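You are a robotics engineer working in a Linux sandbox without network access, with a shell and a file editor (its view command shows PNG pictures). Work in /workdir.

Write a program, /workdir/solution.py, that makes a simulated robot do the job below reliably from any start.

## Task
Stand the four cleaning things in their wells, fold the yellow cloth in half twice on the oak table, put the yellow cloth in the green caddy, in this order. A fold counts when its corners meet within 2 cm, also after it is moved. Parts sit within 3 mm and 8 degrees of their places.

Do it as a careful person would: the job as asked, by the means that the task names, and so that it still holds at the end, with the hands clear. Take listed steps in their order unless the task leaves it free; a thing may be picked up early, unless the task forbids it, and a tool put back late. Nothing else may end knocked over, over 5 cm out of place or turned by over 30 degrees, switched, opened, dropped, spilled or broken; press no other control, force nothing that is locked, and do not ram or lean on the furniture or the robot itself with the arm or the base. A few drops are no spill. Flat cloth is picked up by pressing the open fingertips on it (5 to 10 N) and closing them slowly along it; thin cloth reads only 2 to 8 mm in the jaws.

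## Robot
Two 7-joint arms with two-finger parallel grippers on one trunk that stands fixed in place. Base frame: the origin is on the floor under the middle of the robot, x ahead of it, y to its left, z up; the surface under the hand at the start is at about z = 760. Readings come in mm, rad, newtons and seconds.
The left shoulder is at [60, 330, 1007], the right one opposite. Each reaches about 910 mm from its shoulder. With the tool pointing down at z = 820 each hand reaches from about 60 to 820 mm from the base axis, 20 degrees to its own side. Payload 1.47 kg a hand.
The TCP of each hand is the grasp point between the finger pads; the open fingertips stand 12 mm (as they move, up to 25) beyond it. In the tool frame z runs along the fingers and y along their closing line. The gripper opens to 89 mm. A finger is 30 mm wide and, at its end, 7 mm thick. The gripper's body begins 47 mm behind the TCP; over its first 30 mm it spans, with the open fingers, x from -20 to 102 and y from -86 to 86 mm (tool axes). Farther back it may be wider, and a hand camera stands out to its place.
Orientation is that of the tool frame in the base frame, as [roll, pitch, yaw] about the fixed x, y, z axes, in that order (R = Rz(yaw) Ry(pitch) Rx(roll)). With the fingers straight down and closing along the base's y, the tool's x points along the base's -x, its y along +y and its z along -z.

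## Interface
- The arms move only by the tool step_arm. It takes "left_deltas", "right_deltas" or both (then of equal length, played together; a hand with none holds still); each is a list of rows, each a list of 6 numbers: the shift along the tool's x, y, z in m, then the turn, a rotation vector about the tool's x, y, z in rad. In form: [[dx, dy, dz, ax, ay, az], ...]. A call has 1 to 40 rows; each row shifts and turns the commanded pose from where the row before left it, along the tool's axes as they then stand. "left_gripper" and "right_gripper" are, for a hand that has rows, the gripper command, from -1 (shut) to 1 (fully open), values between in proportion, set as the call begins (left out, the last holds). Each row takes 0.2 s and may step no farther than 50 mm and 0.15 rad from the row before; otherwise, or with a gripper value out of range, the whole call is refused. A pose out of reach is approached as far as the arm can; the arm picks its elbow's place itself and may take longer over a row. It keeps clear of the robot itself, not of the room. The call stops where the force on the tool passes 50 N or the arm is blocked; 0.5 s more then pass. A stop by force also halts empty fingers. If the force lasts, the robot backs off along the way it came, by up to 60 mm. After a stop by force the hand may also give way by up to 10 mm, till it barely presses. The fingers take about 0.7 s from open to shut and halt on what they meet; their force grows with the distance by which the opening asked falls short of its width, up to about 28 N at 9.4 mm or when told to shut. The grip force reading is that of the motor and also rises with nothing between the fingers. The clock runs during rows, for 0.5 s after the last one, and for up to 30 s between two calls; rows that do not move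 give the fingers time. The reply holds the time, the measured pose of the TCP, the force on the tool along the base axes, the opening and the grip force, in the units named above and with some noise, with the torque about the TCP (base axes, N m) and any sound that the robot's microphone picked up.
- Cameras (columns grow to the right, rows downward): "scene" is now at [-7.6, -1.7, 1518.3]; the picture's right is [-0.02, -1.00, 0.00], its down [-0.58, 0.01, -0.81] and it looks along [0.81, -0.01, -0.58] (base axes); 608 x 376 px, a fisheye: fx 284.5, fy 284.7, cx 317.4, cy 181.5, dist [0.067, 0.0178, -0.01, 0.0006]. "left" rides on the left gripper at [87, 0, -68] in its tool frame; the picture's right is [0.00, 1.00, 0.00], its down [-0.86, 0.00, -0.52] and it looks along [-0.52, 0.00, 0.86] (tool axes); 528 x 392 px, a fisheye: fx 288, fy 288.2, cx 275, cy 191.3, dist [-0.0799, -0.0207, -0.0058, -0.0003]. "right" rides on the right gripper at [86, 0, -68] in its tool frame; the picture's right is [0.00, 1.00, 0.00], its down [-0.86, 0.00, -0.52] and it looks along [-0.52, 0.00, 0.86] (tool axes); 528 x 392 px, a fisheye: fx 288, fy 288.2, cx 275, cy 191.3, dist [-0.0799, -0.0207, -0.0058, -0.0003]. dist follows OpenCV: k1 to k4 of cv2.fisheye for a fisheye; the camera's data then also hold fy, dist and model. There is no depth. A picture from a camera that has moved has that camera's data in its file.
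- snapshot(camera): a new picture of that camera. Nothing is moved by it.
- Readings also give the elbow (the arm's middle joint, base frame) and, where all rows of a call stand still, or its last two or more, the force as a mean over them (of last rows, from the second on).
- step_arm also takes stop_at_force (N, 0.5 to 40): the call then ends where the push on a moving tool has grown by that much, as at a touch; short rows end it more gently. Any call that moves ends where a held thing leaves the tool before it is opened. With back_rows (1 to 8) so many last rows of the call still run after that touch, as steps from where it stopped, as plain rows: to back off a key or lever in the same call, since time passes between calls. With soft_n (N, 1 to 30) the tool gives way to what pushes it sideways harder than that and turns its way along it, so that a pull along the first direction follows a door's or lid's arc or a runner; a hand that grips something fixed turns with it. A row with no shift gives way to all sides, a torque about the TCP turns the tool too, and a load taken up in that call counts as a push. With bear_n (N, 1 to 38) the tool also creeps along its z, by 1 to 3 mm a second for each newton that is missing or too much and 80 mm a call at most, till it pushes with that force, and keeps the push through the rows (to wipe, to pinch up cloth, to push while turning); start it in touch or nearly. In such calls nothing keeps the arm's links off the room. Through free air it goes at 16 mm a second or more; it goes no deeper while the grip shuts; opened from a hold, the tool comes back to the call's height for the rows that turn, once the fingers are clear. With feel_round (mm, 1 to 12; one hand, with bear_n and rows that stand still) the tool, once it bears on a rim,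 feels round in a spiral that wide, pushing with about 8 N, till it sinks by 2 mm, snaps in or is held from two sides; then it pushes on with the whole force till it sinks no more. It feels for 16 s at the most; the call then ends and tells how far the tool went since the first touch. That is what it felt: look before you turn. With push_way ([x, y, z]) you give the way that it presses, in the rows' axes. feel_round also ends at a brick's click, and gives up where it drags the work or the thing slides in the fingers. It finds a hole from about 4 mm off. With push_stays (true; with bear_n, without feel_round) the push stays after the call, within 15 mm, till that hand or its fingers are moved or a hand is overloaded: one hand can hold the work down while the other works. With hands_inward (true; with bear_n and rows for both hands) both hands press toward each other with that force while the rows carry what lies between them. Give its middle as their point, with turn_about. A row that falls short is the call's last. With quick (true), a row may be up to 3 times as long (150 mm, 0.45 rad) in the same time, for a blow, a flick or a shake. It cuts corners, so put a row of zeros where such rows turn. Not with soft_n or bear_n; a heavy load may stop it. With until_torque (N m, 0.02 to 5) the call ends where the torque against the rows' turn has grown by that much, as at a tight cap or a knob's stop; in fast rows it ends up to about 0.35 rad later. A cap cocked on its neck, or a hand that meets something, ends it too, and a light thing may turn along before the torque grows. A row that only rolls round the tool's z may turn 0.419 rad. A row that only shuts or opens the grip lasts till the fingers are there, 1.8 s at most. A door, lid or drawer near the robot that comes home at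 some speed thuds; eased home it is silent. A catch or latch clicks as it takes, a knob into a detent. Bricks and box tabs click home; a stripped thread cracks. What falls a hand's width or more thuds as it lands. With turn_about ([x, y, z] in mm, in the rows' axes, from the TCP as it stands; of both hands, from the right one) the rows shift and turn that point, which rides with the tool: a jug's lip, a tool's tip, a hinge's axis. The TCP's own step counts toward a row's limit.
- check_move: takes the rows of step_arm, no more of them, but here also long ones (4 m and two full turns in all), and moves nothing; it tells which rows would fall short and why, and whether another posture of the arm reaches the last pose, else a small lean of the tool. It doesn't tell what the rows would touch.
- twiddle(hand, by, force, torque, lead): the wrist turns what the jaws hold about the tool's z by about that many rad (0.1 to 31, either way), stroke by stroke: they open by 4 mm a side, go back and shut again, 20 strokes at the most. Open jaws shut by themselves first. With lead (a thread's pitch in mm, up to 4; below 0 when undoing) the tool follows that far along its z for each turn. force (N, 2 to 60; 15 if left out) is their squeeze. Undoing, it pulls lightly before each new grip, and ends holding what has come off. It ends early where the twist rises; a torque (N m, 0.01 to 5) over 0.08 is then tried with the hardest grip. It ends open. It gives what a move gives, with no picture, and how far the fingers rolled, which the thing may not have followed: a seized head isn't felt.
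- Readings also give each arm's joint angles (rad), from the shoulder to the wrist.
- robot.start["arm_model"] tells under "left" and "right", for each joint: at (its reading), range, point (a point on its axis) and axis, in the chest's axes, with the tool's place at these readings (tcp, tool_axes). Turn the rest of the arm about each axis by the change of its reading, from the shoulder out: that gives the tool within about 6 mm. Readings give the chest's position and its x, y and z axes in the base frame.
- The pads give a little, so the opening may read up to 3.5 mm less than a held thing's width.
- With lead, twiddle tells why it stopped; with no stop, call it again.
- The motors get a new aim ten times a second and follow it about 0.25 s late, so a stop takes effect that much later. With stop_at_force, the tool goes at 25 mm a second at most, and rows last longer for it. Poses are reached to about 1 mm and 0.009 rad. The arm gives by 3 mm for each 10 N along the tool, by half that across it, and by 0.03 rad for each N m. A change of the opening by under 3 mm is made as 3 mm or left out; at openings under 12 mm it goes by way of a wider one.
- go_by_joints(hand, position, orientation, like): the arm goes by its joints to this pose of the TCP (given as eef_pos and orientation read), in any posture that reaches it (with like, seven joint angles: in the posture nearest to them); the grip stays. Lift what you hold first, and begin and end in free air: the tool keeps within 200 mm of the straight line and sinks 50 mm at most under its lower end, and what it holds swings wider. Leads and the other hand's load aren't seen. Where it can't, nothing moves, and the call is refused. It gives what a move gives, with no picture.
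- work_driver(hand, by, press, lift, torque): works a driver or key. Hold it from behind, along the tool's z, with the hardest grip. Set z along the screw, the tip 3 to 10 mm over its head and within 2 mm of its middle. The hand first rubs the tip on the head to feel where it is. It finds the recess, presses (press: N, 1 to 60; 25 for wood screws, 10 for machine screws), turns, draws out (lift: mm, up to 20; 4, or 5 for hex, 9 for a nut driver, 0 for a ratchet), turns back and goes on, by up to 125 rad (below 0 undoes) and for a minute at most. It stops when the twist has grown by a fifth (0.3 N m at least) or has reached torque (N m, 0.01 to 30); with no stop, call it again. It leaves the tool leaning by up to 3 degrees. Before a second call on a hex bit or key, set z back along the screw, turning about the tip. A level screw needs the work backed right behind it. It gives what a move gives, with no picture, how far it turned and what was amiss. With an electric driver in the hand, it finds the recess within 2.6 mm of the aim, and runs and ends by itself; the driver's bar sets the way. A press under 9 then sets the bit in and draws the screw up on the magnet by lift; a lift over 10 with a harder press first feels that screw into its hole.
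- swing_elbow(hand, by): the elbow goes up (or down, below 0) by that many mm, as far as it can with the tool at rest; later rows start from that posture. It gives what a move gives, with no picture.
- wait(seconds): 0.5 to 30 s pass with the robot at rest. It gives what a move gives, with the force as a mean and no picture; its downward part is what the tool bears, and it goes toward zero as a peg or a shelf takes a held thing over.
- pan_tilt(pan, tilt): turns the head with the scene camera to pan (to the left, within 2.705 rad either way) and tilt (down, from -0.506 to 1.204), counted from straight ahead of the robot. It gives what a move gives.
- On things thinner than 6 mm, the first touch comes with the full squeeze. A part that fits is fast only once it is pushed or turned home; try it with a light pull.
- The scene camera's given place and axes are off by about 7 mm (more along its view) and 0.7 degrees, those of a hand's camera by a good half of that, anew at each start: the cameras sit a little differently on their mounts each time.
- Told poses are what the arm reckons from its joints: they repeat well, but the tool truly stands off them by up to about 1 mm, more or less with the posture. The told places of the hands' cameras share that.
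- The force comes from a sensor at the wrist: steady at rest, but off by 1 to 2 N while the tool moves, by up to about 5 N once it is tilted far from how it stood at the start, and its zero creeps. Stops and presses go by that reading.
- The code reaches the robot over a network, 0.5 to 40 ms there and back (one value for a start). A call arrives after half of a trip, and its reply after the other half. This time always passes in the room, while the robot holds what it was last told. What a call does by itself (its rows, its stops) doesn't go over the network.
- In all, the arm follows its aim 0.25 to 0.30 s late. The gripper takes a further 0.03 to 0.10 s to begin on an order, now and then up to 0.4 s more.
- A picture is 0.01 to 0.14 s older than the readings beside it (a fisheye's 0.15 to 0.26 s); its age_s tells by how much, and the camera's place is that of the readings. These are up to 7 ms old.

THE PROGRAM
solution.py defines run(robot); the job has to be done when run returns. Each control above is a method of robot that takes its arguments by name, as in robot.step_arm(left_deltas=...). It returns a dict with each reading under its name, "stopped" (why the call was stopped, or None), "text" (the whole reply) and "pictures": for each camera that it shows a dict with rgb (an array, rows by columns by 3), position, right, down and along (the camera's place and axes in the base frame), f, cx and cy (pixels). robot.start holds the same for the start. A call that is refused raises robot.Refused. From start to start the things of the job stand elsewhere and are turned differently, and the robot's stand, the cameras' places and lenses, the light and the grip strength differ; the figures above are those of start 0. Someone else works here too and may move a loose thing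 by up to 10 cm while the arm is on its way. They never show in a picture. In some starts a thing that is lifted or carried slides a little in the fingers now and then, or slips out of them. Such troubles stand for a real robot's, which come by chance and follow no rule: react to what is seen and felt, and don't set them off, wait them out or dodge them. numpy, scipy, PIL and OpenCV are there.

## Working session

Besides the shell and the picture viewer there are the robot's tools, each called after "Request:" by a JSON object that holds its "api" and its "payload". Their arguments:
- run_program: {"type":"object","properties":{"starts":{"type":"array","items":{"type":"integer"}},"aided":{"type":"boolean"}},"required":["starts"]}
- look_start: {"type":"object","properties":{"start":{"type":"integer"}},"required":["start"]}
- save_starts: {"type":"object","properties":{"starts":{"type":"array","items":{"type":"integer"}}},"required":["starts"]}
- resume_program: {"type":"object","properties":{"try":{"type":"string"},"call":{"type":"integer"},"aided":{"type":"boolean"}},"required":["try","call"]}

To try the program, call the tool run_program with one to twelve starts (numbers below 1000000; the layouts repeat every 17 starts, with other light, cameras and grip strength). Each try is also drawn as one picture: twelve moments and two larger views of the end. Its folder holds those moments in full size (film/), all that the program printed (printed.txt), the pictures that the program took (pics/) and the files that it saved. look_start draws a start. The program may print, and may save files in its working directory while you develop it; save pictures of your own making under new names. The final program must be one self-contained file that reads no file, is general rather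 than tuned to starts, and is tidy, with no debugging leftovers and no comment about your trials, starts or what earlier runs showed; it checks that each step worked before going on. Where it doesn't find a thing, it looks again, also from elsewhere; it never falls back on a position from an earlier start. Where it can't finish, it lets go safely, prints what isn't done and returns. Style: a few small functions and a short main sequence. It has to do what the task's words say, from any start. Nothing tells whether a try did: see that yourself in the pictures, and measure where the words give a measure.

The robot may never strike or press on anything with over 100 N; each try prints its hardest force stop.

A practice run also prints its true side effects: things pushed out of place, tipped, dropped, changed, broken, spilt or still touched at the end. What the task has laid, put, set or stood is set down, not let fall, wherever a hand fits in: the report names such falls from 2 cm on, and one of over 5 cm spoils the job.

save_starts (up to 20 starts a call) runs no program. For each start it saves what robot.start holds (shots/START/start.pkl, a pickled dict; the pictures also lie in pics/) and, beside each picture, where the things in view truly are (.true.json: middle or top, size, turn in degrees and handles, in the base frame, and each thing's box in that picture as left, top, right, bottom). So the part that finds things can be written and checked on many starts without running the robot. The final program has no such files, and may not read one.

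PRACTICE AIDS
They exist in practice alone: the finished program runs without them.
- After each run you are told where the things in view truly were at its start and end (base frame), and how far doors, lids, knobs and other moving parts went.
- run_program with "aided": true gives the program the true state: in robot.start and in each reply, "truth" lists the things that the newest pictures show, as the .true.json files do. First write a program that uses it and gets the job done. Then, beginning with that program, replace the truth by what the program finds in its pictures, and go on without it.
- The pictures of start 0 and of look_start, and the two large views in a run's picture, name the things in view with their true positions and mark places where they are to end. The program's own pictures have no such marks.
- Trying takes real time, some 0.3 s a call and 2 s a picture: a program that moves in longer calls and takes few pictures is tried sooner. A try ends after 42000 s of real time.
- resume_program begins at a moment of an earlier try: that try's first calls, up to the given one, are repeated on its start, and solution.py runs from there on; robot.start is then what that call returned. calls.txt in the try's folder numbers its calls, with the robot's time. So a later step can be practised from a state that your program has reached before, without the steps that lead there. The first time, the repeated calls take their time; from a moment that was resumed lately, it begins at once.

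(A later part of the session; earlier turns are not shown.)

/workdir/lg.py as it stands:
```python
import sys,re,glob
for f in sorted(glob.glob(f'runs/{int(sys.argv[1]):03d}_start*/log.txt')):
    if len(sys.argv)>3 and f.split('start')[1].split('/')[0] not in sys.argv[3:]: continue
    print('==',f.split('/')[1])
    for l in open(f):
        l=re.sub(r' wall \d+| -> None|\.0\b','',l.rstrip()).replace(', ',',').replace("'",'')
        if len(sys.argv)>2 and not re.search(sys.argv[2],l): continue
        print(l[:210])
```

Request:
{"api": "run_program", "payload": {"starts": [107,111,112,114,115,94,116,121,132,133], "aided": true}}

```text
start 107: the program ran to its end; ended at 381 s after 237 calls; force stops 0; side effects: none; picture: runs/057_start107/film.png
truly, at the start (base frame, mm): green caddy middle [532.0, 247.0, 773.0], turned -172.0 degrees; screen spray middle [577.0, 442.0, 818.0], turned 170.0 degrees; alcohol bottle middle [724.0, 472.0, 805.0], turned -3.0 degrees; swab tube middle [482.0, 467.0, 804.0], turned 84.0 degrees; lens brush middle [716.0, 394.0, 805.0], turned -84.0 degrees; yellow cloth middle [547.0, -99.0, 777.0], its own corners [[581.0, -36.0, 768.0], [516.0, -81.0, 761.0], [515.0, -222.0, 761.0], [649.0, -79.0, 762.0]], 25% lying open; green caddy top [503.0, 243.0, 764.0], turned -172.0 degrees; fan tester switch middle [705.0, 58.0, 788.0], turned to -9.0 degrees (shut -9.0, open 9.0); fan tester middle [741.0, 50.0, 776.0], turned -90.0 degrees; fan tester battery middle [782.0, 50.0, 771.0], turned -90.0 degrees; mains connector middle [715.0, 173.0, 767.0], turned 0.0 degrees
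truly, at the end (base frame, mm): green caddy middle [532.0, 247.0, 773.0], turned -172.0 degrees; screen spray middle [635.0, 193.0, 822.0], turned 76.0 degrees; alcohol bottle middle [628.0, 248.0, 809.0], turned -92.0 degrees; swab tube middle [620.0, 297.0, 808.0], turned -118.0 degrees; lens brush middle [615.0, 337.0, 809.0], turned -36.0 degrees; yellow cloth middle [491.0, 238.0, 776.0], its own corners [[421.0, 295.0, 772.0], [432.0, 291.0, 778.0], [424.0, 300.0, 774.0], [451.0, 265.0, 768.0]], 21% lying open; green caddy top [503.0, 243.0, 764.0], turned -172.0 degrees; cover screw middle [565.0, -638.0, 799.0], turned -94.0 degrees; cover screw middle [605.0, -641.0, 799.0], turned -94.0 degrees; brick cover middle [580.0, -715.0, 797.0], turned -94.0 degrees; grey power brick middle [580.0, -715.0, 777.0], turned -94.0 degrees; cross screwdriver middle [455.0, -730.0, 775.0], turned -88.0 degrees; parts dish middle [715.0, -490.0, 770.0], turned -90.0 degrees; cover screw middle [555.0, -790.0, 799.0], turned -94.0 degrees; cover screw middle [594.0, -792.0, 799.0], turned -94.0 degrees; mains connector middle [715.0, 173.0, 767.0], turned 0.0 degrees
truly, parts that move: fan tester switch turns from -9 (shut) to 9 (open) degrees: -9 at the start, -9 to -9 on the way, -9 at the end; current dial turns from 0 (shut) to 240 (open) degrees: -0 at the start, -0 to -0 on the way, -0 at the end; load switch turns from -9 (shut) to 9 (open) degrees: -9 at the start, -9 to -9 on the way, -9 at the end; power block switch turns from -9 (shut) to 9 (open) degrees: -9 at the start, -9 to -9 on the way, -9 at the end; quiet fan rotor turns from 0 (shut) to 360 (open) degrees: 0 at the start, 0 to 0 on the way, 0 at the end; blower rotor turns from 0 (shut) to 360 (open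) degrees: 0 at the start, 0 to 0 on the way, 0 at the end
Done.

start 111: the program ran to its end; ended at 470 s after 295 calls; force stops 0; side effects: none; picture: runs/057_start111/film.png
truly, at the start (base frame, mm): green caddy middle [589.0, 88.0, 773.0], turned -104.0 degrees; screen spray middle [508.0, 404.0, 818.0], turned 110.0 degrees; alcohol bottle middle [564.0, 286.0, 805.0], turned -66.0 degrees; swab tube middle [493.0, 274.0, 804.0], turned 23.0 degrees; lens brush middle [748.0, 409.0, 805.0], turned -86.0 degrees; yellow cloth middle [632.0, -227.0, 776.0], its own corners [[601.0, -157.0, 761.0], [595.0, -242.0, 761.0], [652.0, -354.0, 775.0], [689.0, -143.0, 761.0]], 26% lying open; green caddy top [582.0, 60.0, 764.0], turned -104.0 degrees; fan tester switch middle [755.0, 8.0, 788.0], turned to -9.0 degrees (shut -9.0, open 9.0); fan tester middle [790.0, 0.0, 776.0], turned -90.0 degrees
truly, at the end (base frame, mm): green caddy middle [594.0, 87.0, 773.0], turned -102.0 degrees; screen spray middle [678.0, 164.0, 822.0], turned 89.0 degrees; alcohol bottle middle [624.0, 175.0, 809.0], turned -18.0 degrees; swab tube middle [578.0, 186.0, 808.0], turned 43.0 degrees; lens brush middle [537.0, 195.0, 809.0], turned -158.0 degrees; yellow cloth middle [585.0, 58.0, 774.0], its own corners [[513.0, 1.0, 765.0], [512.0, 8.0, 773.0], [502.0, 6.0, 773.0], [510.0, 2.0, 769.0]], 23% lying open; oak table top [970.0, -370.0, 760.0], turned -90.0 degrees; green caddy top [588.0, 58.0, 764.0], turned -102.0 degrees; cover screw middle [615.0, -688.0, 799.0], turned -94.0 degrees; cover screw middle [655.0, -691.0, 799.0], turned -94.0 degrees; brick cover middle [630.0, -765.0, 797.0], turned -94.0 degrees; mains connector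 middle [765.0, 123.0, 767.0], turned 0.0 degrees; fan tester switch middle [755.0, 8.0, 788.0], turned to -9.0 degrees (shut -9.0, open 9.0); cross screwdriver middle [505.0, -780.0, 775.0], turned -88.0 degrees; grey power brick middle [630.0, -765.0, 777.0], turned -94.0 degrees; parts dish middle [765.0, -540.0, 770.0], turned -90.0 degrees
truly, parts that move: fan tester switch turns from -9 (shut) to 9 (open) degrees: -9 at the start, -9 to -9 on the way, -9 at the end; load switch turns from -9 (shut) to 9 (open) degrees: -9 at the start, -9 to -9 on the way, -9 at the end; current dial turns from 0 (shut) to 240 (open) degrees: -0 at the start, -0 to -0 on the way, -0 at the end; blower rotor turns from 0 (shut) to 360 (open) degrees: 0 at the start, 0 to 0 on the way, 0 at the end
Done.

start 112: the program ran to its end; ended at 425 s after 261 calls; force stops 0; side effects: none; picture: runs/057_start112/film.png
truly, at the start (base frame, mm): green caddy middle [552.0, 147.0, 773.0], turned -91.0 degrees; screen spray middle [729.0, 434.0, 818.0], turned 142.0 degrees; alcohol bottle middle [712.0, 151.0, 805.0], turned 37.0 degrees; swab tube middle [567.0, 341.0, 804.0], turned -79.0 degrees; lens brush middle [691.0, 222.0, 805.0], turned -98.0 degrees; yellow cloth middle [577.0, -186.0, 776.0], its own corners [[580.0, -130.0, 769.0], [535.0, -189.0, 761.0], [580.0, -310.0, 761.0], [661.0, -107.0, 761.0]], 27% lying open; green caddy top [551.0, 118.0, 764.0], turned -91.0 degrees
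truly, at the end (base frame, mm): green caddy middle [554.0, 147.0, 773.0], turned -91.0 degrees; screen spray middle [622.0, 240.0, 822.0], turned 122.0 degrees; alcohol bottle middle [568.0, 241.0, 809.0], turned 51.0 degrees; swab tube middle [519.0, 243.0, 808.0], turned -83.0 degrees; lens brush middle [478.0, 243.0, 809.0], turned 177.0 degrees; yellow cloth middle [555.0, 116.0, 777.0], its own corners [[500.0, 44.0, 765.0], [509.0, 70.0, 783.0], [487.0, 51.0, 774.0], [497.0, 45.0, 767.0]], 22% lying open; oak table top [970.0, -370.0, 760.0], turned -90.0 degrees; green caddy top [553.0, 118.0, 764.0], turned -91.0 degrees; cover screw middle [615.0, -688.0, 799.0], turned -94.0 degrees; cover screw middle [655.0, -691.0, 799.0], turned -94.0 degrees; brick cover middle [630.0, -765.0, 797.0], turned -94.0 degrees; cross screwdriver middle [505.0, -780.0, 775.0], turned -88.0 degrees; grey power brick middle [630.0, -765.0, 777.0], turned -94.0 degrees; parts dish middle [765.0, -540.0, 770.0], turned -90.0 degrees; mains connector middle [765.0, 123.0, 767.0], turned 0.0 degrees; cover screw middle [605.0, -840.0, 799.0], turned -94.0 degrees
truly, parts that move: fan tester switch turns from -9 (shut) to 9 (open) degrees: -9 at the start, -9 to -9 on the way, -9 at the end; current dial turns from 0 (shut) to 240 (open) degrees: -0 at the start, -0 to -0 on the way, -0 at the end; load switch turns from -9 (shut) to 9 (open) degrees: -9 at the start, -9 to -9 on the way, -9 at the end
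Done.

start 114: the program ran to its end; ended at 393 s after 252 calls; force stops 0; side effects: none; picture: runs/057_start114/film.png
truly, at the start (base frame, mm): green caddy middle [568.0, -21.0, 773.0], turned -81.0 degrees; screen spray middle [751.0, 321.0, 818.0], turned 107.0 degrees; alcohol bottle middle [546.0, 352.0, 805.0], turned 34.0 degrees; swab tube middle [536.0, 206.0, 804.0], turned 127.0 degrees; lens brush middle [669.0, 215.0, 805.0], turned -100.0 degrees; yellow cloth middle [608.0, -329.0, 776.0], its own corners [[602.0, -260.0, 770.0], [571.0, -327.0, 761.0], [608.0, -451.0, 764.0], [700.0, -263.0, 761.0]], 27% lying open; green caddy top [573.0, -50.0, 764.0], turned -81.0 degrees; fan tester switch middle [755.0, -42.0, 788.0], turned to -9.0 degrees (shut -9.0, open 9.0)
truly, at the end (base frame, mm): green caddy middle [570.0, -22.0, 773.0], turned -81.0 degrees; screen spray middle [621.0, 82.0, 822.0], turned 118.0 degrees; alcohol bottle middle [566.0, 73.0, 809.0], turned 39.0 degrees; swab tube middle [518.0, 65.0, 808.0], turned 146.0 degrees; lens brush middle [478.0, 58.0, 809.0], turned -106.0 degrees; yellow cloth middle [580.0, -62.0, 774.0], its own corners [[507.0, -121.0, 765.0], [513.0, -114.0, 771.0], [509.0, -125.0, 770.0], [510.0, -122.0, 768.0]], 22% lying open; oak table top [970.0, -420.0, 760.0], turned -90.0 degrees; green caddy top [574.0, -51.0, 764.0], turned -81.0 degrees; cover screw middle [615.0, -738.0, 799.0], turned -94.0 degrees; cover screw middle [655.0, -741.0, 799.0], turned -94.0 degrees; fan tester switch middle [755.0, -42.0, 788.0], turned to -9.0 degrees (shut -9.0, open 9.0); mains connector middle [765.0, 73.0, 767.0], turned 0.0 degrees; parts dish middle [765.0, -590.0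, 770.0], turned -90.0 degrees; fan tester middle [790.0, -50.0, 776.0], turned -90.0 degrees; brick cover middle [630.0, -815.0, 797.0], turned -94.0 degrees; cross screwdriver middle [505.0, -830.0, 775.0], turned -88.0 degrees
truly, parts that move: fan tester switch turns from -9 (shut) to 9 (open) degrees: -9 at the start, -9 to -9 on the way, -9 at the end; load switch turns from -9 (shut) to 9 (open) degrees: -9 at the start, -9 to -9 on the way, -9 at the end; current dial turns from 0 (shut) to 240 (open) degrees: -0 at the start, -0 to -0 on the way, -0 at the end; power block switch turns from -9 (shut) to 9 (open) degrees: -9 at the start, -9 to -9 on the way, -9 at the end; blower rotor turns from 0 (shut) to 360 (open) degrees: 0 at the start, 0 to 0 on the way, 0 at the end
Done.

start 115: the program ran to its end; ended at 390 s after 257 calls; force stops 0; side effects: none; picture: runs/057_start115/film.png
truly, at the start (base frame, mm): green caddy middle [546.0, 8.0, 773.0], turned -89.0 degrees; screen spray middle [439.0, 278.0, 818.0], turned 171.0 degrees; alcohol bottle middle [774.0, 129.0, 805.0], turned 175.0 degrees; swab tube middle [584.0, 246.0, 804.0], turned 39.0 degrees; lens brush middle [687.0, 153.0, 805.0], turned -61.0 degrees; yellow cloth middle [590.0, -317.0, 776.0], its own corners [[612.0, -248.0, 761.0], [553.0, -302.0, 761.0], [550.0, -438.0, 761.0], [698.0, -287.0, 761.0]], 27% lying open; green caddy top [546.0, -21.0, 764.0], turned -89.0 degrees; fan tester switch middle [705.0, -92.0, 788.0], turned to -9.0 degrees (shut -9.0, open 9.0); fan tester middle [740.0, -100.0, 776.0], turned -90.0 degrees
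truly, at the end (base frame, mm): green caddy middle [547.0, 8.0, 773.0], turned -89.0 degrees; screen spray middle [613.0, 102.0, 822.0], turned 169.0 degrees; alcohol bottle middle [556.0, 102.0, 809.0], turned -168.0 degrees; swab tube middle [508.0, 102.0, 808.0], turned 47.0 degrees; lens brush middle [468.0, 101.0, 809.0], turned -41.0 degrees; yellow cloth middle [545.0, -34.0, 775.0], its own corners [[474.0, -90.0, 765.0], [477.0, -84.0, 773.0], [475.0, -94.0, 770.0], [477.0, -93.0, 768.0]], 22% lying open; oak table top [920.0, -470.0, 760.0], turned -90.0 degrees; green caddy top [547.0, -21.0, 764.0], turned -89.0 degrees; mains connector middle [715.0, 23.0, 767.0], turned 0.0 degrees; parts dish middle [715.0, -640.0, 770.0], turned -90.0 degrees; cover screw middle [565.0, -788.0, 799.0], turned -94.0 degrees; cover screw middle [605.0, -791.0, 799.0], turned -94.0 degrees; fan tester switch middle [705.0, -92.0, 788.0], turned to -9.0 degrees (shut -9.0, open 9.0); fan tester middle [740.0, -100.0, 776.0], turned -90.0 degrees; load switch middle [829.0, 31.0, 818.0], turned to -9.0 degrees (shut -9.0, open 9.0); current dial middle [827.0, -27.0, 825.0], turned to -0.0 degrees (shut 0.0, open 240.0)
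truly, parts that move: fan tester switch turns from -9 (shut) to 9 (open) degrees: -9 at the start, -9 to -9 on the way, -9 at the end; load switch turns from -9 (shut) to 9 (open) degrees: -9 at the start, -9 to -9 on the way, -9 at the end; current dial turns from 0 (shut) to 240 (open) degrees: -0 at the start, -0 to -0 on the way, -0 at the end; quiet fan rotor turns from 0 (shut) to 360 (open) degrees: 0 at the start, 0 to 0 on the way, 0 at the end
Done.

start 94: the program ran to its end; ended at 472 s after 293 calls; force stops 0; side effects: none; picture: runs/057_start94/film.png
truly, at the start (base frame, mm): green caddy middle [589.0, 88.0, 773.0], turned -104.0 degrees; screen spray middle [508.0, 404.0, 818.0], turned 110.0 degrees; alcohol bottle middle [564.0, 286.0, 805.0], turned -66.0 degrees; swab tube middle [493.0, 274.0, 804.0], turned 23.0 degrees; lens brush middle [748.0, 410.0, 805.0], turned -86.0 degrees; yellow cloth middle [632.0, -227.0, 776.0], its own corners [[602.0, -156.0, 761.0], [595.0, -242.0, 761.0], [652.0, -354.0, 775.0], [689.0, -143.0, 761.0]], 26% lying open; green caddy top [582.0, 60.0, 764.0], turned -104.0 degrees; fan tester switch middle [755.0, 8.0, 788.0], turned to -9.0 degrees (shut -9.0, open 9.0); fan tester middle [790.0, 0.0, 776.0], turned -90.0 degrees
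truly, at the end (base frame, mm): green caddy middle [592.0, 85.0, 773.0], turned -102.0 degrees; screen spray middle [677.0, 163.0, 822.0], turned 88.0 degrees; alcohol bottle middle [622.0, 175.0, 809.0], turned -14.0 degrees; swab tube middle [575.0, 185.0, 808.0], turned 37.0 degrees; lens brush middle [535.0, 194.0, 809.0], turned -156.0 degrees; yellow cloth middle [588.0, 50.0, 777.0], its own corners [[502.0, 15.0, 769.0], [509.0, 18.0, 778.0], [499.0, 11.0, 772.0], [501.0, 14.0, 771.0]], 19% lying open; oak table top [970.0, -370.0, 760.0], turned -90.0 degrees; green caddy top [586.0, 57.0, 764.0], turned -102.0 degrees; cover screw middle [615.0, -688.0, 799.0], turned -94.0 degrees; cover screw middle [655.0, -691.0, 799.0], turned -94.0 degrees; brick cover middle [630.0, -765.0, 797.0], turned -94.0 degrees; mains connector middle [765.0, 124.0, 767.0], turned 0.0 degrees; fan tester switch middle [755.0, 8.0, 788.0], turned to -9.0 degrees (shut -9.0, open 9.0); cross screwdriver middle [505.0, -780.0, 775.0], turned -88.0 degrees; grey power brick middle [630.0, -765.0, 777.0], turned -94.0 degrees; parts dish middle [765.0, -540.0, 770.0], turned -90.0 degrees
truly, parts that move: fan tester switch turns from -9 (shut) to 9 (open) degrees: -9 at the start, -9 to -9 on the way, -9 at the end; current dial turns from 0 (shut) to 240 (open) degrees: -0 at the start, -0 to -0 on the way, -0 at the end; load switch turns from -9 (shut) to 9 (open) degrees: -9 at the start, -9 to -9 on the way, -9 at the end; quiet fan rotor turns from 0 (shut) to 360 (open) degrees: 0 at the start, 0 to 0 on the way, 0 at the end; blower rotor turns from 0 (shut) to 360 (open) degrees: 0 at the start, 0 to 0 on the way, 0 at the end
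Done.

start 116: the program ran to its end; ended at 448 s after 284 calls; force stops 0; side effects: none; picture: runs/057_start116/film.png
truly, at the start (base frame, mm): green caddy middle [554.0, 6.0, 773.0], turned 180.0 degrees; screen spray middle [444.0, 238.0, 818.0], turned 29.0 degrees; alcohol bottle middle [561.0, 195.0, 805.0], turned -46.0 degrees; swab tube middle [701.0, 206.0, 804.0], turned 26.0 degrees; lens brush middle [645.0, 172.0, 805.0], turned -75.0 degrees; yellow cloth middle [550.0, -303.0, 774.0], its own corners [[583.0, -238.0, 767.0], [514.0, -280.0, 761.0], [488.0, -410.0, 761.0], [656.0, -278.0, 761.0]], 28% lying open; oak table top [920.0, -520.0, 760.0], turned -90.0 degrees; green caddy top [525.0, 6.0, 764.0], turned 180.0 degrees; fan tester switch middle [705.0, -142.0, 788.0], turned to -9.0 degrees (shut -9.0, open 9.0); fan tester middle [740.0, -150.0, 776.0], turned -90.0 degrees; mains connector middle [715.0, -27.0, 767.0], turned 0.0 degrees
truly, at the end (base frame, mm): green caddy middle [556.0, 4.0, 773.0], turned 179.0 degrees; screen spray middle [650.0, -64.0, 822.0], turned -42.0 degrees; alcohol bottle middle [650.0, -8.0, 809.0], turned -121.0 degrees; swab tube middle [651.0, 40.0, 808.0], turned -50.0 degrees; lens brush middle [651.0, 80.0, 809.0], turned 55.0 degrees; yellow cloth middle [516.0, -2.0, 773.0], its own corners [[464.0, 70.0, 769.0], [469.0, 63.0, 773.0], [465.0, 74.0, 772.0], [462.0, 72.0, 771.0]], 22% lying open; oak table top [920.0, -520.0, 760.0], turned -90.0 degrees; green caddy top [527.0, 4.0, 764.0], turned 179.0 degrees; mains connector middle [715.0, -27.0, 767.0], turned 0.0 degrees; parts dish middle [715.0, -690.0, 770.0], turned -90.0 degrees; fan tester switch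 middle [705.0, -142.0, 788.0], turned to -9.0 degrees (shut -9.0, open 9.0); load switch middle [829.0, -19.0, 818.0], turned to -9.0 degrees (shut -9.0, open 9.0); cover screw middle [565.0, -838.0, 799.0], turned -94.0 degrees; cover screw middle [605.0, -841.0, 799.0], turned -94.0 degrees; current dial middle [827.0, -77.0, 825.0], turned to -0.0 degrees (shut 0.0, open 240.0); fan tester middle [740.0, -150.0, 776.0], turned -90.0 degrees
truly, parts that move: fan tester switch turns from -9 (shut) to 9 (open) degrees: -9 at the start, -9 to -9 on the way, -9 at the end; load switch turns from -9 (shut) to 9 (open) degrees: -9 at the start, -9 to -9 on the way, -9 at the end; current dial turns from 0 (shut) to 240 (open) degrees: -0 at the start, -0 to -0 on the way, -0 at the end; power block switch turns from -9 (shut) to 9 (open) degrees: -9 at the start, -9 to -9 on the way, -9 at the end; blower rotor turns from 0 (shut) to 360 (open) degrees: 0 at the start, 0 to 0 on the way, 0 at the end
Done.

start 121: the program ran to its end; ended at 445 s after 285 calls; force stops 0; side effects: none; picture: runs/057_start121/film.png
truly, at the start (base frame, mm): green caddy middle [591.0, 18.0, 773.0], turned -105.0 degrees; screen spray middle [544.0, 333.0, 818.0], turned 149.0 degrees; alcohol bottle middle [539.0, 224.0, 805.0], turned -149.0 degrees; swab tube middle [726.0, 286.0, 804.0], turned 84.0 degrees; lens brush middle [788.0, 270.0, 805.0], turned -53.0 degrees; yellow cloth middle [547.0, -363.0, 775.0], its own corners [[544.0, -278.0, 767.0], [511.0, -359.0, 761.0], [529.0, -490.0, 761.0], [638.0, -295.0, 761.0]], 29% lying open; green caddy top [584.0, -10.0, 764.0], turned -105.0 degrees
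truly, at the end (base frame, mm): green caddy middle [591.0, 18.0, 773.0], turned -106.0 degrees; screen spray middle [680.0, 92.0, 822.0], turned 127.0 degrees; alcohol bottle middle [627.0, 106.0, 809.0], turned -117.0 degrees; swab tube middle [581.0, 119.0, 808.0], turned 68.0 degrees; lens brush middle [542.0, 130.0, 809.0], turned -97.0 degrees; yellow cloth middle [574.0, -12.0, 771.0], its own corners [[487.0, -47.0, 765.0], [491.0, -36.0, 773.0], [481.0, -37.0, 772.0], [486.0, -47.0, 767.0]], 24% lying open; oak table top [970.0, -470.0, 760.0], turned -90.0 degrees; green caddy top [583.0, -9.0, 764.0], turned -106.0 degrees; mains connector middle [765.0, 23.0, 767.0], turned 0.0 degrees; cover screw middle [615.0, -788.0, 799.0], turned -94.0 degrees; fan tester switch middle [755.0, -92.0, 788.0], turned to -9.0 degrees (shut -9.0, open 9.0); cover screw middle [655.0, -791.0, 799.0], turned -94.0 degrees; parts dish middle [765.0, -640.0, 770.0], turned -90.0 degrees; load switch middle [879.0, 31.0, 818.0], turned to -9.0 degrees (shut -9.0, open 9.0); fan tester middle [790.0, -100.0, 776.0], turned -90.0 degrees; current dial middle [877.0, -27.0, 825.0], turned to -0.0 degrees (shut 0.0, open 240.0)
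truly, parts that move: fan tester switch turns from -9 (shut) to 9 (open) degrees: -9 at the start, -9 to -9 on the way, -9 at the end; load switch turns from -9 (shut) to 9 (open) degrees: -9 at the start, -9 to -9 on the way, -9 at the end; current dial turns from 0 (shut) to 240 (open) degrees: -0 at the start, -0 to -0 on the way, -0 at the end; power block switch turns from -9 (shut) to 9 (open) degrees: -9 at the start, -9 to -9 on the way, -9 at the end
Done.

start 132: the program ran to its end; ended at 484 s after 311 calls; force stops 0; side effects: none; picture: runs/057_start132/film.png
truly, at the start (base frame, mm): green caddy middle [546.0, 8.0, 773.0], turned -89.0 degrees; screen spray middle [439.0, 278.0, 818.0], turned 171.0 degrees; alcohol bottle middle [774.0, 129.0, 805.0], turned 175.0 degrees; swab tube middle [584.0, 246.0, 804.0], turned 39.0 degrees; lens brush middle [687.0, 153.0, 805.0], turned -61.0 degrees; yellow cloth middle [590.0, -317.0, 776.0], its own corners [[612.0, -248.0, 761.0], [553.0, -302.0, 761.0], [550.0, -438.0, 761.0], [698.0, -287.0, 761.0]], 27% lying open; green caddy top [546.0, -21.0, 764.0], turned -89.0 degrees; mains connector middle [715.0, 23.0, 767.0], turned 0.0 degrees
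truly, at the end (base frame, mm): green caddy middle [545.0, 9.0, 773.0], turned -89.0 degrees; screen spray middle [609.0, 105.0, 822.0], turned -177.0 degrees; alcohol bottle middle [553.0, 104.0, 809.0], turned -168.0 degrees; swab tube middle [506.0, 102.0, 808.0], turned 48.0 degrees; lens brush middle [464.0, 101.0, 809.0], turned -40.0 degrees; yellow cloth middle [542.0, -33.0, 774.0], its own corners [[476.0, -97.0, 765.0], [473.0, -89.0, 771.0], [463.0, -96.0, 768.0], [473.0, -94.0, 766.0]], 23% lying open; oak table top [920.0, -470.0, 760.0], turned -90.0 degrees; green caddy top [545.0, -20.0, 764.0], turned -89.0 degrees; mains connector middle [715.0, 23.0, 767.0], turned 0.0 degrees; parts dish middle [715.0, -640.0, 770.0], turned -90.0 degrees; cover screw middle [565.0, -788.0, 799.0], turned -94.0 degrees; cover screw middle [605.0, -791.0, 799.0], turned -94.0 degrees; fan tester switch middle [705.0, -92.0, 788.0], turned to -9.0 degrees (shut -9.0, open 9.0); fan tester middle [740.0, -100.0, 776.0], turned -90.0 degrees; load switch middle [829.0, 31.0, 818.0], turned to -9.0 degrees (shut -9.0, open 9.0); current dial middle [827.0, -27.0, 825.0], turned to -0.0 degrees (shut 0.0, open 240.0)
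truly, parts that move: fan tester switch turns from -9 (shut) to 9 (open) degrees: -9 at the start, -9 to -9 on the way, -9 at the end; load switch turns from -9 (shut) to 9 (open) degrees: -9 at the start, -9 to -9 on the way, -9 at the end; current dial turns from 0 (shut) to 240 (open) degrees: -0 at the start, -0 to -0 on the way, -0 at the end; quiet fan rotor turns from 0 (shut) to 360 (open) degrees: 0 at the start, 0 to 0 on the way, 0 at the end
Done.

start 133: the program ran to its end; ended at 385 s after 244 calls; force stops 0; side effects: none; picture: runs/057_start133/film.png
truly, at the start (base frame, mm): green caddy middle [554.0, 6.0, 773.0], turned 180.0 degrees; screen spray middle [444.0, 238.0, 818.0], turned 29.0 degrees; alcohol bottle middle [561.0, 195.0, 805.0], turned -46.0 degrees; swab tube middle [701.0, 206.0, 804.0], turned 26.0 degrees; lens brush middle [645.0, 172.0, 805.0], turned -75.0 degrees; yellow cloth middle [550.0, -303.0, 774.0], its own corners [[583.0, -238.0, 767.0], [514.0, -280.0, 761.0], [488.0, -410.0, 761.0], [656.0, -278.0, 761.0]], 28% lying open; oak table top [920.0, -520.0, 760.0], turned -90.0 degrees; green caddy top [525.0, 6.0, 764.0], turned 180.0 degrees; fan tester switch middle [705.0, -142.0, 788.0], turned to -9.0 degrees (shut -9.0, open 9.0); fan tester middle [740.0, -150.0, 776.0], turned -90.0 degrees; mains connector middle [715.0, -27.0, 767.0], turned 0.0 degrees; fan tester battery middle [782.0, -150.0, 771.0], turned -90.0 degrees
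truly, at the end (base frame, mm): green caddy middle [554.0, 6.0, 773.0], turned 180.0 degrees; screen spray middle [648.0, -61.0, 822.0], turned -43.0 degrees; alcohol bottle middle [649.0, -5.0, 809.0], turned -122.0 degrees; swab tube middle [649.0, 42.0, 808.0], turned -49.0 degrees; lens brush middle [649.0, 83.0, 809.0], turned 55.0 degrees; yellow cloth middle [514.0, 1.0, 775.0], its own corners [[457.0, 75.0, 767.0], [465.0, 68.0, 772.0], [459.0, 78.0, 772.0], [456.0, 75.0, 769.0]], 22% lying open; oak table top [920.0, -520.0, 760.0], turned -90.0 degrees; green caddy top [525.0, 6.0, 764.0], turned 180.0 degrees; mains connector middle [715.0, -27.0, 767.0], turned 0.0 degrees; parts dish middle [715.0, -690.0, 770.0], turned -90.0 degrees; fan tester switch middle [705.0, -142.0, 788.0], turned to -9.0 degrees (shut -9.0, open 9.0); cover screw middle [565.0, -838.0, 799.0], turned -94.0 degrees; load switch middle [829.0, -19.0, 818.0], turned to -9.0 degrees (shut -9.0, open 9.0); cover screw middle [605.0, -841.0, 799.0], turned -94.0 degrees; current dial middle [827.0, -77.0, 825.0], turned to -0.0 degrees (shut 0.0, open 240.0); fan tester middle [740.0, -150.0, 776.0], turned -90.0 degrees
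truly, parts that move: fan tester switch turns from -9 (shut) to 9 (open) degrees: -9 at the start, -9 to -9 on the way, -9 at the end; load switch turns from -9 (shut) to 9 (open) degrees: -9 at the start, -9 to -9 on the way, -9 at the end; current dial turns from 0 (shut) to 240 (open) degrees: -0 at the start, -0 to -0 on the way, -0 at the end; power block switch turns from -9 (shut) to 9 (open) degrees: -9 at the start, -9 to -9 on the way, -9 at the end; quiet fan rotor turns from 0 (shut) to 360 (open) degrees: 0 at the start, 0 to 0 on the way, 0 at the end
Done.
```

```bash
cd /workdir; python dev/offs.py 057; python lg.py 057 'scoop|fold_|flap|put_in|square|FINAL' 107 112 | cut -c1-230; cat dev/folds.py dev/offs.py
```

```text
start legs(L,R)    w       | f1: 3-0    2-1  | fold2 rel 1: 2 / 3 / 0   | stack edge rel 1 (same frame) w | final rel 1  max
107 1x[117.4, 115.2] 4.4 4.1 | -23 -38    0  -9|   9   2  -21 -33   11  -8|   8   3  -20 -34   10  -6|4.4|  10   7  -28 -15    5  10 max 45
111 2x[117.6, 116.3] 4.0 4.0 | -10 -12    4  -4|   4   4    5 -10    4  -6|   4   3    5  -5    4  -1|4.3|   9   4    1   6   -2   7 max 14
112 1x[118.2, 113.8] 3.6 4.4 |   1  -6   18 -25|  23  25   27  18   27  17|  22  24   26  16   26  15|4.8|  22  19   12  25    9  26 max 33
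114 1x[117.5, 115.7] 3.5 3.5 |   0  -4    3  -7|   4   5    2   4    2   3|   5   5    2   4    3   5|4.4|   6  10    4   7    7   6 max 12
115 1x[116.8, 114.8] 3.6 4.1 |   2  -5    4  -9|   7   5    7   2    6   1|   8   5    7   3    6   2|4.3|   2  10    0   9    3   6 max 11
116 1x[117.1, 114.3] 3.6 3.1 |   3  -2    5  -7|   5   6    8   6    7   3|   5   6    8   6    6   2|4.4|  11   4    9   7    7   5 max 12
121 1x[116.3, 115.1] 3.6 4.0 |   2  -2    4  -7|   6   6   11  -4    9  -7|   5   4   11  -2    7  -2|4.0 4.4|   9   4    2  12    1  12 max 14
132 1x[117.0, 115.4] 3.6 3.6 |   2  -5    8  -8|   6   7    3  -1    3  -4|   6   4    4  -1    3  -3|4.0 4.4|  10   7    0   5   -3   8 max 13
133 1x[116.6, 115.7] 4.0 4.0 |   3  -4    6  -7|   7   6    9   2    8  -1|   7   6    9   3    8   0|4.5|  10   6    7   9    7   8 max 12
 94 2x[118.6, 116.7] 4.0 3.2 |   1  -8    5  -8|   7   6    3   1    2   1|   8   6    3   1    2   2|4.5|   8   9    7   6    6   4 max 14
== 057_start107
fold_once T [[545,-55,765],[541,-346,761],[541,-355,761],[522,-93,762]] gaps [45,9,291,263] max 300 0.47 c 179 t 276.4
square_up -> [359,-79] T [[357,-77,758],[651,-85,761],[660,-84,761],[396,-99,762]] gaps [45,9,294,264] max 303 0.47 c 189 t 294
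scoop -> [389,-131,32] T [[361,-81,779],[651,-85,761],[660,-84,761],[398,-102,769]] gaps [44,9,291,263] max 300 0.46 w 2.7 0 c 195 t 308.6
has_flap -> False c 206 t 327.5
smooth_flap T [[616,-91,770],[605,-83,761],[614,-81,761],[584,-116,767]] gaps [41,9,16,46] max 46 0.25 c 206 t 327.5
fold_again T [[616,-91,770],[605,-83,761],[614,-81,761],[584,-116,767]] gaps [41,9,16,46] max 46 0.25 c 206 t 327.5
square_up -> [367.6,-69] T [[376,-66,769],[370,-76,759],[367,-68,759],[404,-96,766]] gaps [41,9,15,47] max 47 0.25 c 218 t 345.5
scoop -> [389,-105,23.4] T [[384,-66,783],[377,-77,781],[374,-70,781],[412,-94,776]] gaps [40,8,13,45] max 45 0.24 w 4.4 0 c 224 t 357
put_in_caddy T [[421,295,772],[432,291,778],[424,300,774],[451,265,768]] gaps [43,13,13,45] max 45 0.21 c 237 t 380.8
FINAL T [[421,295,772],[432,291,778],[424,300,774],[451,265,768]] gaps [43,13,13,45] max 45 0.21 [T,[532,247],3.28]
== 057_start112
fold_once T [[592,-63,761],[564,-337,761],[582,-362,761],[593,-69,763]] gaps [6,31,275,293] max 299 0.47 c 191 t 297.2
square_up -> [407.5,-79] T [[406,-80,753],[682,-111,761],[706,-90,761],[411,-78,761]] gaps [10,32,278,295] max 300 0.45 c 205 t 320.1
scoop -> [437,-131,31.5] T [[406,-89,771],[682,-111,761],[706,-90,761],[413,-82,775]] gaps [11,32,277,293] max 300 0.45 w 2.8 0 c 211 t 333
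has_flap -> False c 222 t 350.2
smooth_flap T [[626,-86,778],[599,-103,761],[622,-78,763],[626,-85,773]] gaps [5,34,36,13] max 36 0.24 c 222 t 350.2
fold_again T [[626,-86,778],[599,-103,761],[622,-78,763],[626,-85,773]] gaps [5,34,36,13] max 36 0.24 c 222 t 350.2
square_up -> [418.8,-67.5] T [[421,-70,775],[436,-96,763],[412,-74,761],[420,-70,771]] gaps [4,33,32,13] max 33 0.23 c 242 t 380.8
scoop -> [437,-103.5,20.2] T [[429,-72,788],[444,-95,777],[418,-75,786],[429,-71,786]] gaps [2,34,30,12] max 34 0.23 w 4.8 0 c 248 t 394.5
put_in_caddy T [[500,44,765],[509,70,783],[487,51,774],[497,45,767]] gaps [4,30,33,14] max 33 0.22 c 261 t 424.8
FINAL T [[500,44,765],[509,70,783],[487,51,774],[497,45,767]] gaps [4,30,33,14] max 33 0.22 [T,[554,147],4.7]
exec(open('/workdir/dev/off.py').read())
# folds.py run [starts]: per start: spread, fold 1, strip at the edge, carry, fold 2, tray
ims=[]
for d in sorted(glob.glob(f'runs/{int(sys.argv[1]):03d}_start*')):
    if sys.argv[2:] and d.split('start')[1] not in sys.argv[2:]: continue
    P=later(d); row=[]
    for rx,k in (('fold_again scoop square_up',-1),('fold_again$',0),('put_in_caddy turn_to_edge',0),('put_in_caddy look_at_caddy',-1)):
        Q=[p for p in P if re.search(rx,' '.join(p['where']))]
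        if not Q: row.append(np.zeros((311,211,3),np.uint8)); continue
        p=Q[k]; c=p['truth']['yellow cloth']; v=p['view']; m=np.array(c['centre'][:2]); xy=grid(m,155)[:,50:-50]
        im=v.sample(v.rgb,at_height(xy,764)); im=np.uint8(np.clip(im*150/max(30,np.percentile(im[...,0],60)),0,255))[::-1,::-1].copy()
        for i,o in enumerate(c['own_corners']): cv2.circle(im,tuple(([155,105]-(np.array(o[:2])-m))[::-1].astype(int)),3,[(255,0,0),(255,0,255),(0,255,255),(0,0,255)][i],1)
        cv2.putText(im,f"{d.split('start')[1]} c{p['call']}",(3,14),0,.5,(255,255,255)); row.append(im)
    if any(r.any() for r in row): ims+=row
sheet(ims,8)
import sys,glob,re,json,numpy as np
# offs.py runs: signed corner offsets. frame of fold 2: (along strip=x, across=y); layers from the bottom: 1,2,3,0
def rot(v,a): return v@np.array([[np.cos(a),np.sin(a)],[-np.sin(a),np.cos(a)]])
f=lambda v:'%4.0f%4.0f'%tuple(v)
print('start legs(L,R)    w       | f1: 3-0    2-1  | fold2 rel 1: 2 / 3 / 0   | stack edge rel 1 (same frame) w | final rel 1  max')
for r in sys.argv[1:]:
  for d in sorted(glob.glob(f'runs/{int(r):03d}_start*')):
    L=open(d+'/log.txt').read(); 
    def T(rx,k=-1):
        m=re.findall(rx+r'.*? T (\[\[.*?\]\])',L); return np.array(json.loads(m[k]),float) if m else None
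    legs=re.findall(r'legs (\[.*?\])',L); w=re.findall(r'pinch -> .*? w (\S+) (\S+) c.*\n   legs',L)
    P=json.load(open(d+'/pics.json'))
    def at(rx,k):
        Q=[p for p in P if re.search(rx,' '.join(p['where']))]; return np.array(Q[k]['truth']['yellow cloth']['own_corners'],float) if Q else None
    s=f"{d.split('start')[1]:>3} {len(legs)}x{legs[-1] if legs else '':14} {' '.join(w[-1]) if w else '':8}|"
    o=at('fold_again turn_to_edge',0)
    if o is not None: s+=f"{f((o[3]-o[0])[:2])} {f((o[2]-o[1])[:2])}|"
    for o,a in ((at('put_in_caddy turn_to_edge',0),0),(at('put_in_caddy scoop square_up',-1),-np.pi/2)):
        if o is not None: s+=' '.join(f(rot((o[i]-o[1])[:2],a)) for i in (2,3,0))+'|'
    s+=' '.join(re.findall(r'shut (\S+)',L.split('fold_again ->')[-1])) if 'fold_again ->' in L else ''
    if 'put_in_caddy ->' in L:
        o=T('FINAL'); c=np.array(P[-1]['truth']['yellow cloth']['centre']); a=np.arctan2(*(o.mean(0)-c)[1::-1]); yaw=np.radians(P[-1]['truth']['green caddy']['yaw'])
        a=yaw+np.round((a-np.pi/4-yaw)/(np.pi/2))*np.pi/2
        s+='|'+' '.join(f(rot((o[i]-o[1])[:2],-a)) for i in (2,3,0))+' max %.0f'%np.linalg.norm(o[:,None]-o,axis=2).max()
    print(s)
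```

```bash
cd /workdir; python lg.py 057 'insert_item|in_well|XX|!|pick_item' | cut -c1-170 | grep -v "touch" | head -150
```

```text
== 057_start107
pick_item lens brush -> [0,.] T [715,394,968] 1 c 34 t 52.3
   ! call 41 [stop_at_force] stopped in row 17 (left hand): the force on the tool changed by as much as was asked; the commanded pose now l l[614,336.6,814.7] F[0,-0.1,0.
insert_item lens brush -> True T [615,337,809] 0 c 43 t 67.2
in_well lens brush -> True T [615,337,809] 0 c 46 t 69.7
pick_item swab tube -> [0,.] T [482,467,964] 0 c 55 t 83.7
   ! call 62 [stop_at_force] stopped in row 17 (left hand): the force on the tool changed by as much as was asked; the commanded pose now l l[620.2,295.1,826.1] F[-0.2,0.
insert_item swab tube -> True T [620,297,808] 0 c 64 t 102.4
in_well swab tube -> True T [620,297,808] 0 c 67 t 106.3
pick_item alcohol bottle -> [0,.] T [720,472,964] 0 c 76 t 120.1
   ! call 83 [stop_at_force] stopped in row 17 (left hand): the force on the tool changed by as much as was asked; the commanded pose now l l[627.3,248.1,820.6] F[-0.2,0.
insert_item alcohol bottle -> True T [628,249,809] 0 c 85 t 135.1
in_well alcohol bottle -> True T [628,249,809] 0 c 88 t 139.2
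pick_item screen spray -> [0,.] T [577,441,978] 0 c 97 t 151.1
   ! call 104 [stop_at_force] stopped in row 17 (left hand): the force on the tool changed by as much as was asked; the commanded pose now l l[635.5,193.3,841.9] F[-0.2,0
insert_item screen spray -> True T [635,193,822] 0 c 106 t 166.5
in_well screen spray -> True T [635,193,822] 0 c 109 t 170.4
== 057_start111
pick_item lens brush -> [0,.] T [733,409,964] 0 c 35 t 65
   ! call 42 [stop_at_force] stopped in row 17 (left hand): the force on the tool changed by as much as was asked; the commanded pose now l l[536.1,198.3,817.3] F[0.3,0.2
insert_item lens brush -> True T [537,198,809] 0 c 44 t 81
in_well lens brush -> True T [537,198,809] 0 c 47 t 84.5
pick_item swab tube -> [0,.] T [492,275,964] 0 c 56 t 96.1
   ! call 71 [stop_at_force] stopped in row 17 (left hand): the force on the tool changed by as much as was asked; the commanded pose now l l[578.5,187.2,826.4] F[0.1,0.6
insert_item swab tube -> True T [577,188,808] 0 c 73 t 119.5
in_well swab tube -> True T [577,188,808] 0 c 76 t 121.9
pick_item alcohol bottle -> [0,.] T [564,286,965] 0 c 85 t 135.2
   ! call 100 [stop_at_force] stopped in row 17 (left hand): the force on the tool changed by as much as was asked; the commanded pose now l l[624.3,174.7,820.4] F[0.3,0.
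insert_item alcohol bottle -> True T [625,175,809] 0 c 102 t 158.8
in_well alcohol bottle -> True T [625,175,809] 0 c 105 t 161.6
pick_item screen spray -> [0,.] T [507,405,978] 1 c 114 t 174.5
   ! call 121 [stop_at_force] stopped in row 16 (left hand): the force on the tool changed by as much as was asked; the commanded pose now l l[681.5,159.3,844.9] F[0.1,0.
insert_item screen spray -> True T [678,161,822] 0 c 123 t 189.5
in_well screen spray -> True T [678,161,822] 0 c 126 t 192.7
== 057_start112
pick_item lens brush -> [0,.] T [689,222,964] 0 c 35 t 64.8
   ! call 58 [stop_at_force] stopped in row 18 (left hand): the force on the tool changed by as much as was asked; the commanded pose now l l[476.2,241.8,817.7] F[-0.4,0,
insert_item lens brush -> True T [476,242,809] 0 c 60 t 104.4
in_well lens brush -> True T [476,242,809] 0 c 63 t 107
pick_item swab tube -> [0,.] T [566,342,963] 0 c 72 t 120.4
   ! call 79 [stop_at_force] stopped in row 17 (left hand): the force on the tool changed by as much as was asked; the commanded pose now l l[518.1,242.2,826.2] F[0,-0.1,
insert_item swab tube -> True T [518,243,808] 0 c 81 t 133.7
in_well swab tube -> True T [518,243,808] 0 c 84 t 136.1
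pick_item alcohol bottle -> [0,.] T [712,150,964] 0 c 93 t 149.8
   ! call 100 [stop_at_force] stopped in row 18 (left hand): the force on the tool changed by as much as was asked; the commanded pose now l l[565.9,240.7,820.2] F[-0.1,0
insert_item alcohol bottle -> True T [568,241,809] 0 c 102 t 164
in_well alcohol bottle -> True T [568,241,809] 0 c 105 t 166.4
pick_item screen spray -> [0,.] T [717,432,978] 0 c 114 t 180.7
   ! call 121 [stop_at_force] stopped in row 16 (left hand): the force on the tool changed by as much as was asked; the commanded pose now l l[622.4,240,846] F[-0.1,0,-0.
insert_item screen spray -> True T [622,240,822] 0 c 123 t 194.8
in_well screen spray -> True T [622,240,822] 0 c 126 t 197.3
   ! call 201 [] stopped in row 2 (right hand): the held thing left the tool; the commanded pose is now the measured one r[553.8,-143.6,844.8] F[0.2,-0.1,-0.3] w76
   ! call 238 [] stopped in row 2 (right hand): the held thing left the tool; the commanded pose is now the measured one r[484.9,-144.3,846.5] F[0.2,-0.4,-0.4] w75.6
== 057_start114
pick_item lens brush -> [0,.] T [669,215,966] 0 c 34 t 54.3
   ! call 41 [stop_at_force] stopped in row 17 (left hand): the force on the tool changed by as much as was asked; the commanded pose now l l[476.2,58.4,815.5] F[0.1,0,-0
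insert_item lens brush -> True T [477,58,809] 0 c 43 t 68.7
in_well lens brush -> True T [477,58,809] 0 c 46 t 71.5
pick_item swab tube -> [0,.] T [536,205,965] 1 c 55 t 83
   ! call 70 [stop_at_force] stopped in row 17 (left hand): the force on the tool changed by as much as was asked; the commanded pose now l l[517.4,64.3,825.4] F[-0.3,0.2
insert_item swab tube -> True T [518,64,808] 0 c 72 t 106.4
in_well swab tube -> True T [518,64,808] 0 c 75 t 108.8
pick_item alcohol bottle -> [0,.] T [543,353,964] 0 c 84 t 121
   ! call 91 [stop_at_force] stopped in row 17 (left hand): the force on the tool changed by as much as was asked; the commanded pose now l l[566.8,73.2,820.5] F[0.3,-0.2
insert_item alcohol bottle -> True T [565,73,809] 0 c 93 t 135.2
in_well alcohol bottle -> True T [565,73,809] 0 c 96 t 138.3
pick_item screen spray -> [0,.] T [727,322,977] 0 c 105 t 152.6
   ! call 112 [stop_at_force] stopped in row 17 (left hand): the force on the tool changed by as much as was asked; the commanded pose now l l[620.5,81.1,842.3] F[0.1,0.1
insert_item screen spray -> True T [621,82,822] 0 c 114 t 166.6
in_well screen spray -> True T [621,82,822] 0 c 117 t 169.1
== 057_start115
pick_item lens brush -> [0,.] T [687,154,966] 1 c 34 t 54.6
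   ! call 49 [stop_at_force] stopped in row 17 (left hand): the force on the tool changed by as much as was asked; the commanded pose now l l[468.4,101,816.7] F[-0.2,0.2,
insert_item lens brush -> True T [468,101,809] 0 c 51 t 82.4
in_well lens brush -> True T [468,101,809] 0 c 54 t 85.3
pick_item swab tube -> [0,.] T [585,246,965] 0 c 63 t 97.7
   ! call 70 [stop_at_force] stopped in row 17 (left hand): the force on the tool changed by as much as was asked; the commanded pose now l l[508.4,101.7,825.4] F[-0.2,-0
insert_item swab tube -> True T [508,102,808] 0 c 72 t 111.1
in_well swab tube -> True T [508,102,808] 0 c 75 t 113.4
pick_item alcohol bottle -> [0.15,.] T [747,136,965] 0 c 84 t 127.1
   ! call 91 [stop_at_force] stopped in row 17 (left hand): the force on the tool changed by as much as was asked; the commanded pose now l l[556.9,101.6,820.3] F[-0.2,-0
insert_item alcohol bottle -> True T [556,102,809] 0 c 93 t 141.1
in_well alcohol bottle -> True T [556,102,809] 0 c 96 t 143.2
pick_item screen spray -> [0,.] T [438,279,980] 1 c 105 t 155.5
   ! call 112 [stop_at_force] stopped in row 17 (left hand): the force on the tool changed by as much as was asked; the commanded pose now l l[614.2,102.9,841.3] F[0.1,0,
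insert_item screen spray -> True T [613,102,822] 0 c 114 t 170.4
in_well screen spray -> True T [613,102,822] 0 c 117 t 173.5
== 057_start116
pick_item lens brush -> [0,.] T [647,172,966] 1 c 34 t 54.5
   ! call 57 [stop_at_force] stopped in row 17 (left hand): the force on the tool changed by as much as was asked; the commanded pose now l l[649.5,82.4,816.9] F[-0.1,0.2
insert_item lens brush -> True T [650,82,809] 0 c 59 t 96.1
in_well lens brush -> True T [650,82,809] 0 c 62 t 98.7
pick_item swab tube -> [0,.] T [701,204,964] 0 c 71 t 112.9
   ! call 78 [stop_at_force] stopped in row 10 (left hand): the force on the tool changed by as much as was asked; the commanded pose now l l[649.8,39.7,845.6] F[-0.6,0.7
   ! call 94 [stop_at_force] stopped in row 17 (left hand): the force on the tool changed by as much as was asked; the commanded pose now l l[650.1,40.2,825.4] F[-0.6,0.2
insert_item swab tube -> True T [650,41,808] 0 c 96 t 149.2
in_well swab tube -> True T [650,41,808] 0 c 99 t 153.5
pick_item alcohol bottle -> [0,.] T [561,194,964] 1 c 108 t 166.6
   ! call 123 [stop_at_force] stopped in row 17 (left hand): the force on the tool changed by as much as was asked; the commanded pose now l l[650.7,-10.9,832] F[-0.3,0,0
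insert_item alcohol bottle -> True T [650,-8,809] 0 c 125 t 193.3
in_well alcohol bottle -> True T [650,-8,809] 0 c 128 t 197.6
pick_item screen spray -> [0.15,.] T [443,237,977] 1 c 137 t 210.1
   ! call 144 [stop_at_force] stopped in row 17 (left hand): the force on the tool changed by as much as was asked; the commanded pose now l l[650.9,-66.1,843] F[-0.1,0.2
insert_item screen spray -> True T [650,-64,822] 0 c 146 t 226.1
in_well screen spray -> True T [650,-64,822] 0 c 149 t 230.3
== 057_start121
pick_item lens brush -> [0.15,.] T [774,269,967] 0 c 34 t 53.6
   ! call 41 [stop_at_force] stopped in row 17 (left hand): the force on the tool changed by as much as was asked; the commanded pose now l l[539.8,129.2,815.6] F[-0.3,0.
insert_item lens brush -> True T [541,129,809] 0 c 43 t 68.2
in_well lens brush -> True T [541,129,809] 0 c 46 t 71.4
pick_item swab tube -> [0,.] T [725,285,965] 0 c 55 t 83.8
   ! call 62 [stop_at_force] stopped in row 17 (left hand): the force on the tool changed by as much as was asked; the commanded pose now l l[580.7,117.9,825.4] F[-0.6,0.
insert_item swab tube -> True T [581,118,808] 0 c 64 t 97.7
in_well swab tube -> True T [581,118,808] 0 c 67 t 100.1
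pick_item alcohol bottle -> [0,.] T [539,225,965] 0 c 76 t 112.3
   ! call 83 [stop_at_force] stopped in row 16 (left hand): the force on the tool changed by as much as was asked; the commanded pose now l l[628.3,105.3,821.5] F[-0.5,0,
insert_item alcohol bottle -> True T [627,106,809] 0 c 85 t 125.3
in_well alcohol bottle -> True T [627,106,809] 0 c 88 t 128.5
pick_item screen spray -> [0,.] T [544,332,976] 1 c 97 t 141.4
   ! call 104 [stop_at_force] stopped in row 10 (left hand): the force on the tool changed by as much as was asked; the commanded pose now l l[680.4,90.4,863.7] F[-0.4,0.
   ! call 112 [stop_at_force] stopped in row 17 (left hand): the force on the tool changed by as much as was asked; the commanded pose now l l[681.2,91.6,843.6] F[-0.2,0,
insert_item screen spray -> True T [681,92,822] 0 c 114 t 167.1
in_well screen spray -> True T [681,92,822] 0 c 117 t 169.8
== 057_start132
pick_item lens brush -> [0,.] T [686,151,967] 0 c 35 t 59.2
   ! call 42 [stop_at_force] stopped in row 17 (left hand): the force on the tool changed by as much as was asked; the commanded pose now l l[465.8,101.3,815] F[-0.2,0.1,
insert_item lens brush -> True T [466,101,809] 0 c 44 t 73.3
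in_well lens brush -> True T [466,101,809] 0 c 47 t 76.2
pick_item swab tube -> [0,.] T [584,245,963] 1 c 56 t 88.1
   ! call 63 [stop_at_force] stopped in row 16 (left hand): the force on the tool changed by as much as was asked; the commanded pose now l l[508.8,101.7,826.2] F[-0.2,0.
insert_item swab tube -> True T [508,101,808] 0 c 65 t 101.5
in_well swab tube -> True T [508,101,808] 0 c 68 t 103.9
pick_item alcohol bottle -> [0.15,.] T [747,134,965] 1 c 77 t 117.5
   ! call 92 [stop_at_force] stopped in row 17 (left hand): the force on the tool changed by as much as was asked; the commanded pose now l l[555.1,104.4,817.4] F[-0.2,0.
insert_item alcohol bottle -> True T [553,104,809] 0 c 94 t 140.4
in_well alcohol bottle -> True T [553,104,809] 0 c 97 t 142.6
pick_item screen spray -> [0,.] T [439,277,978] 0 c 106 t 155
   ! call 113 [stop_at_force] stopped in row 17 (left hand): the force on the tool changed by as much as was asked; the commanded pose now l l[609.5,104.6,841.7] F[0.2,-0
insert_item screen spray -> True T [609,105,822] 0 c 115 t 168.4
in_well screen spray -> True T [609,105,822] 0 c 118 t 170.8
== 057_start133
pick_item lens brush -> [0,.] T [646,172,965] 0 c 34 t 51.3
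   ! call 41 [stop_at_force] stopped in row 17 (left hand): the force on the tool changed by as much as was asked; the commanded pose now l l[648.6,82.9,816.8] F[-0.3,0,0
insert_item lens brush -> True T [649,83,809] 0 c 43 t 68.4
in_well lens brush -> True T [649,83,809] 0 c 46 t 71.1
pick_item swab tube -> [0,.] T [700,205,965] 1 c 55 t 85.2
   ! call 62 [stop_at_force] stopped in row 17 (left hand): the force on the tool changed by as much as was asked; the commanded pose now l l[649.3,40.1,825.4] F[0,-0.2,0
insert_item swab tube -> True T [649,42,808] 0 c 64 t 100.4
in_well swab tube -> True T [649,42,808] 0 c 67 t 104.5
pick_item alcohol bottle -> [0,.] T [561,195,965] 1 c 76 t 117.2
```

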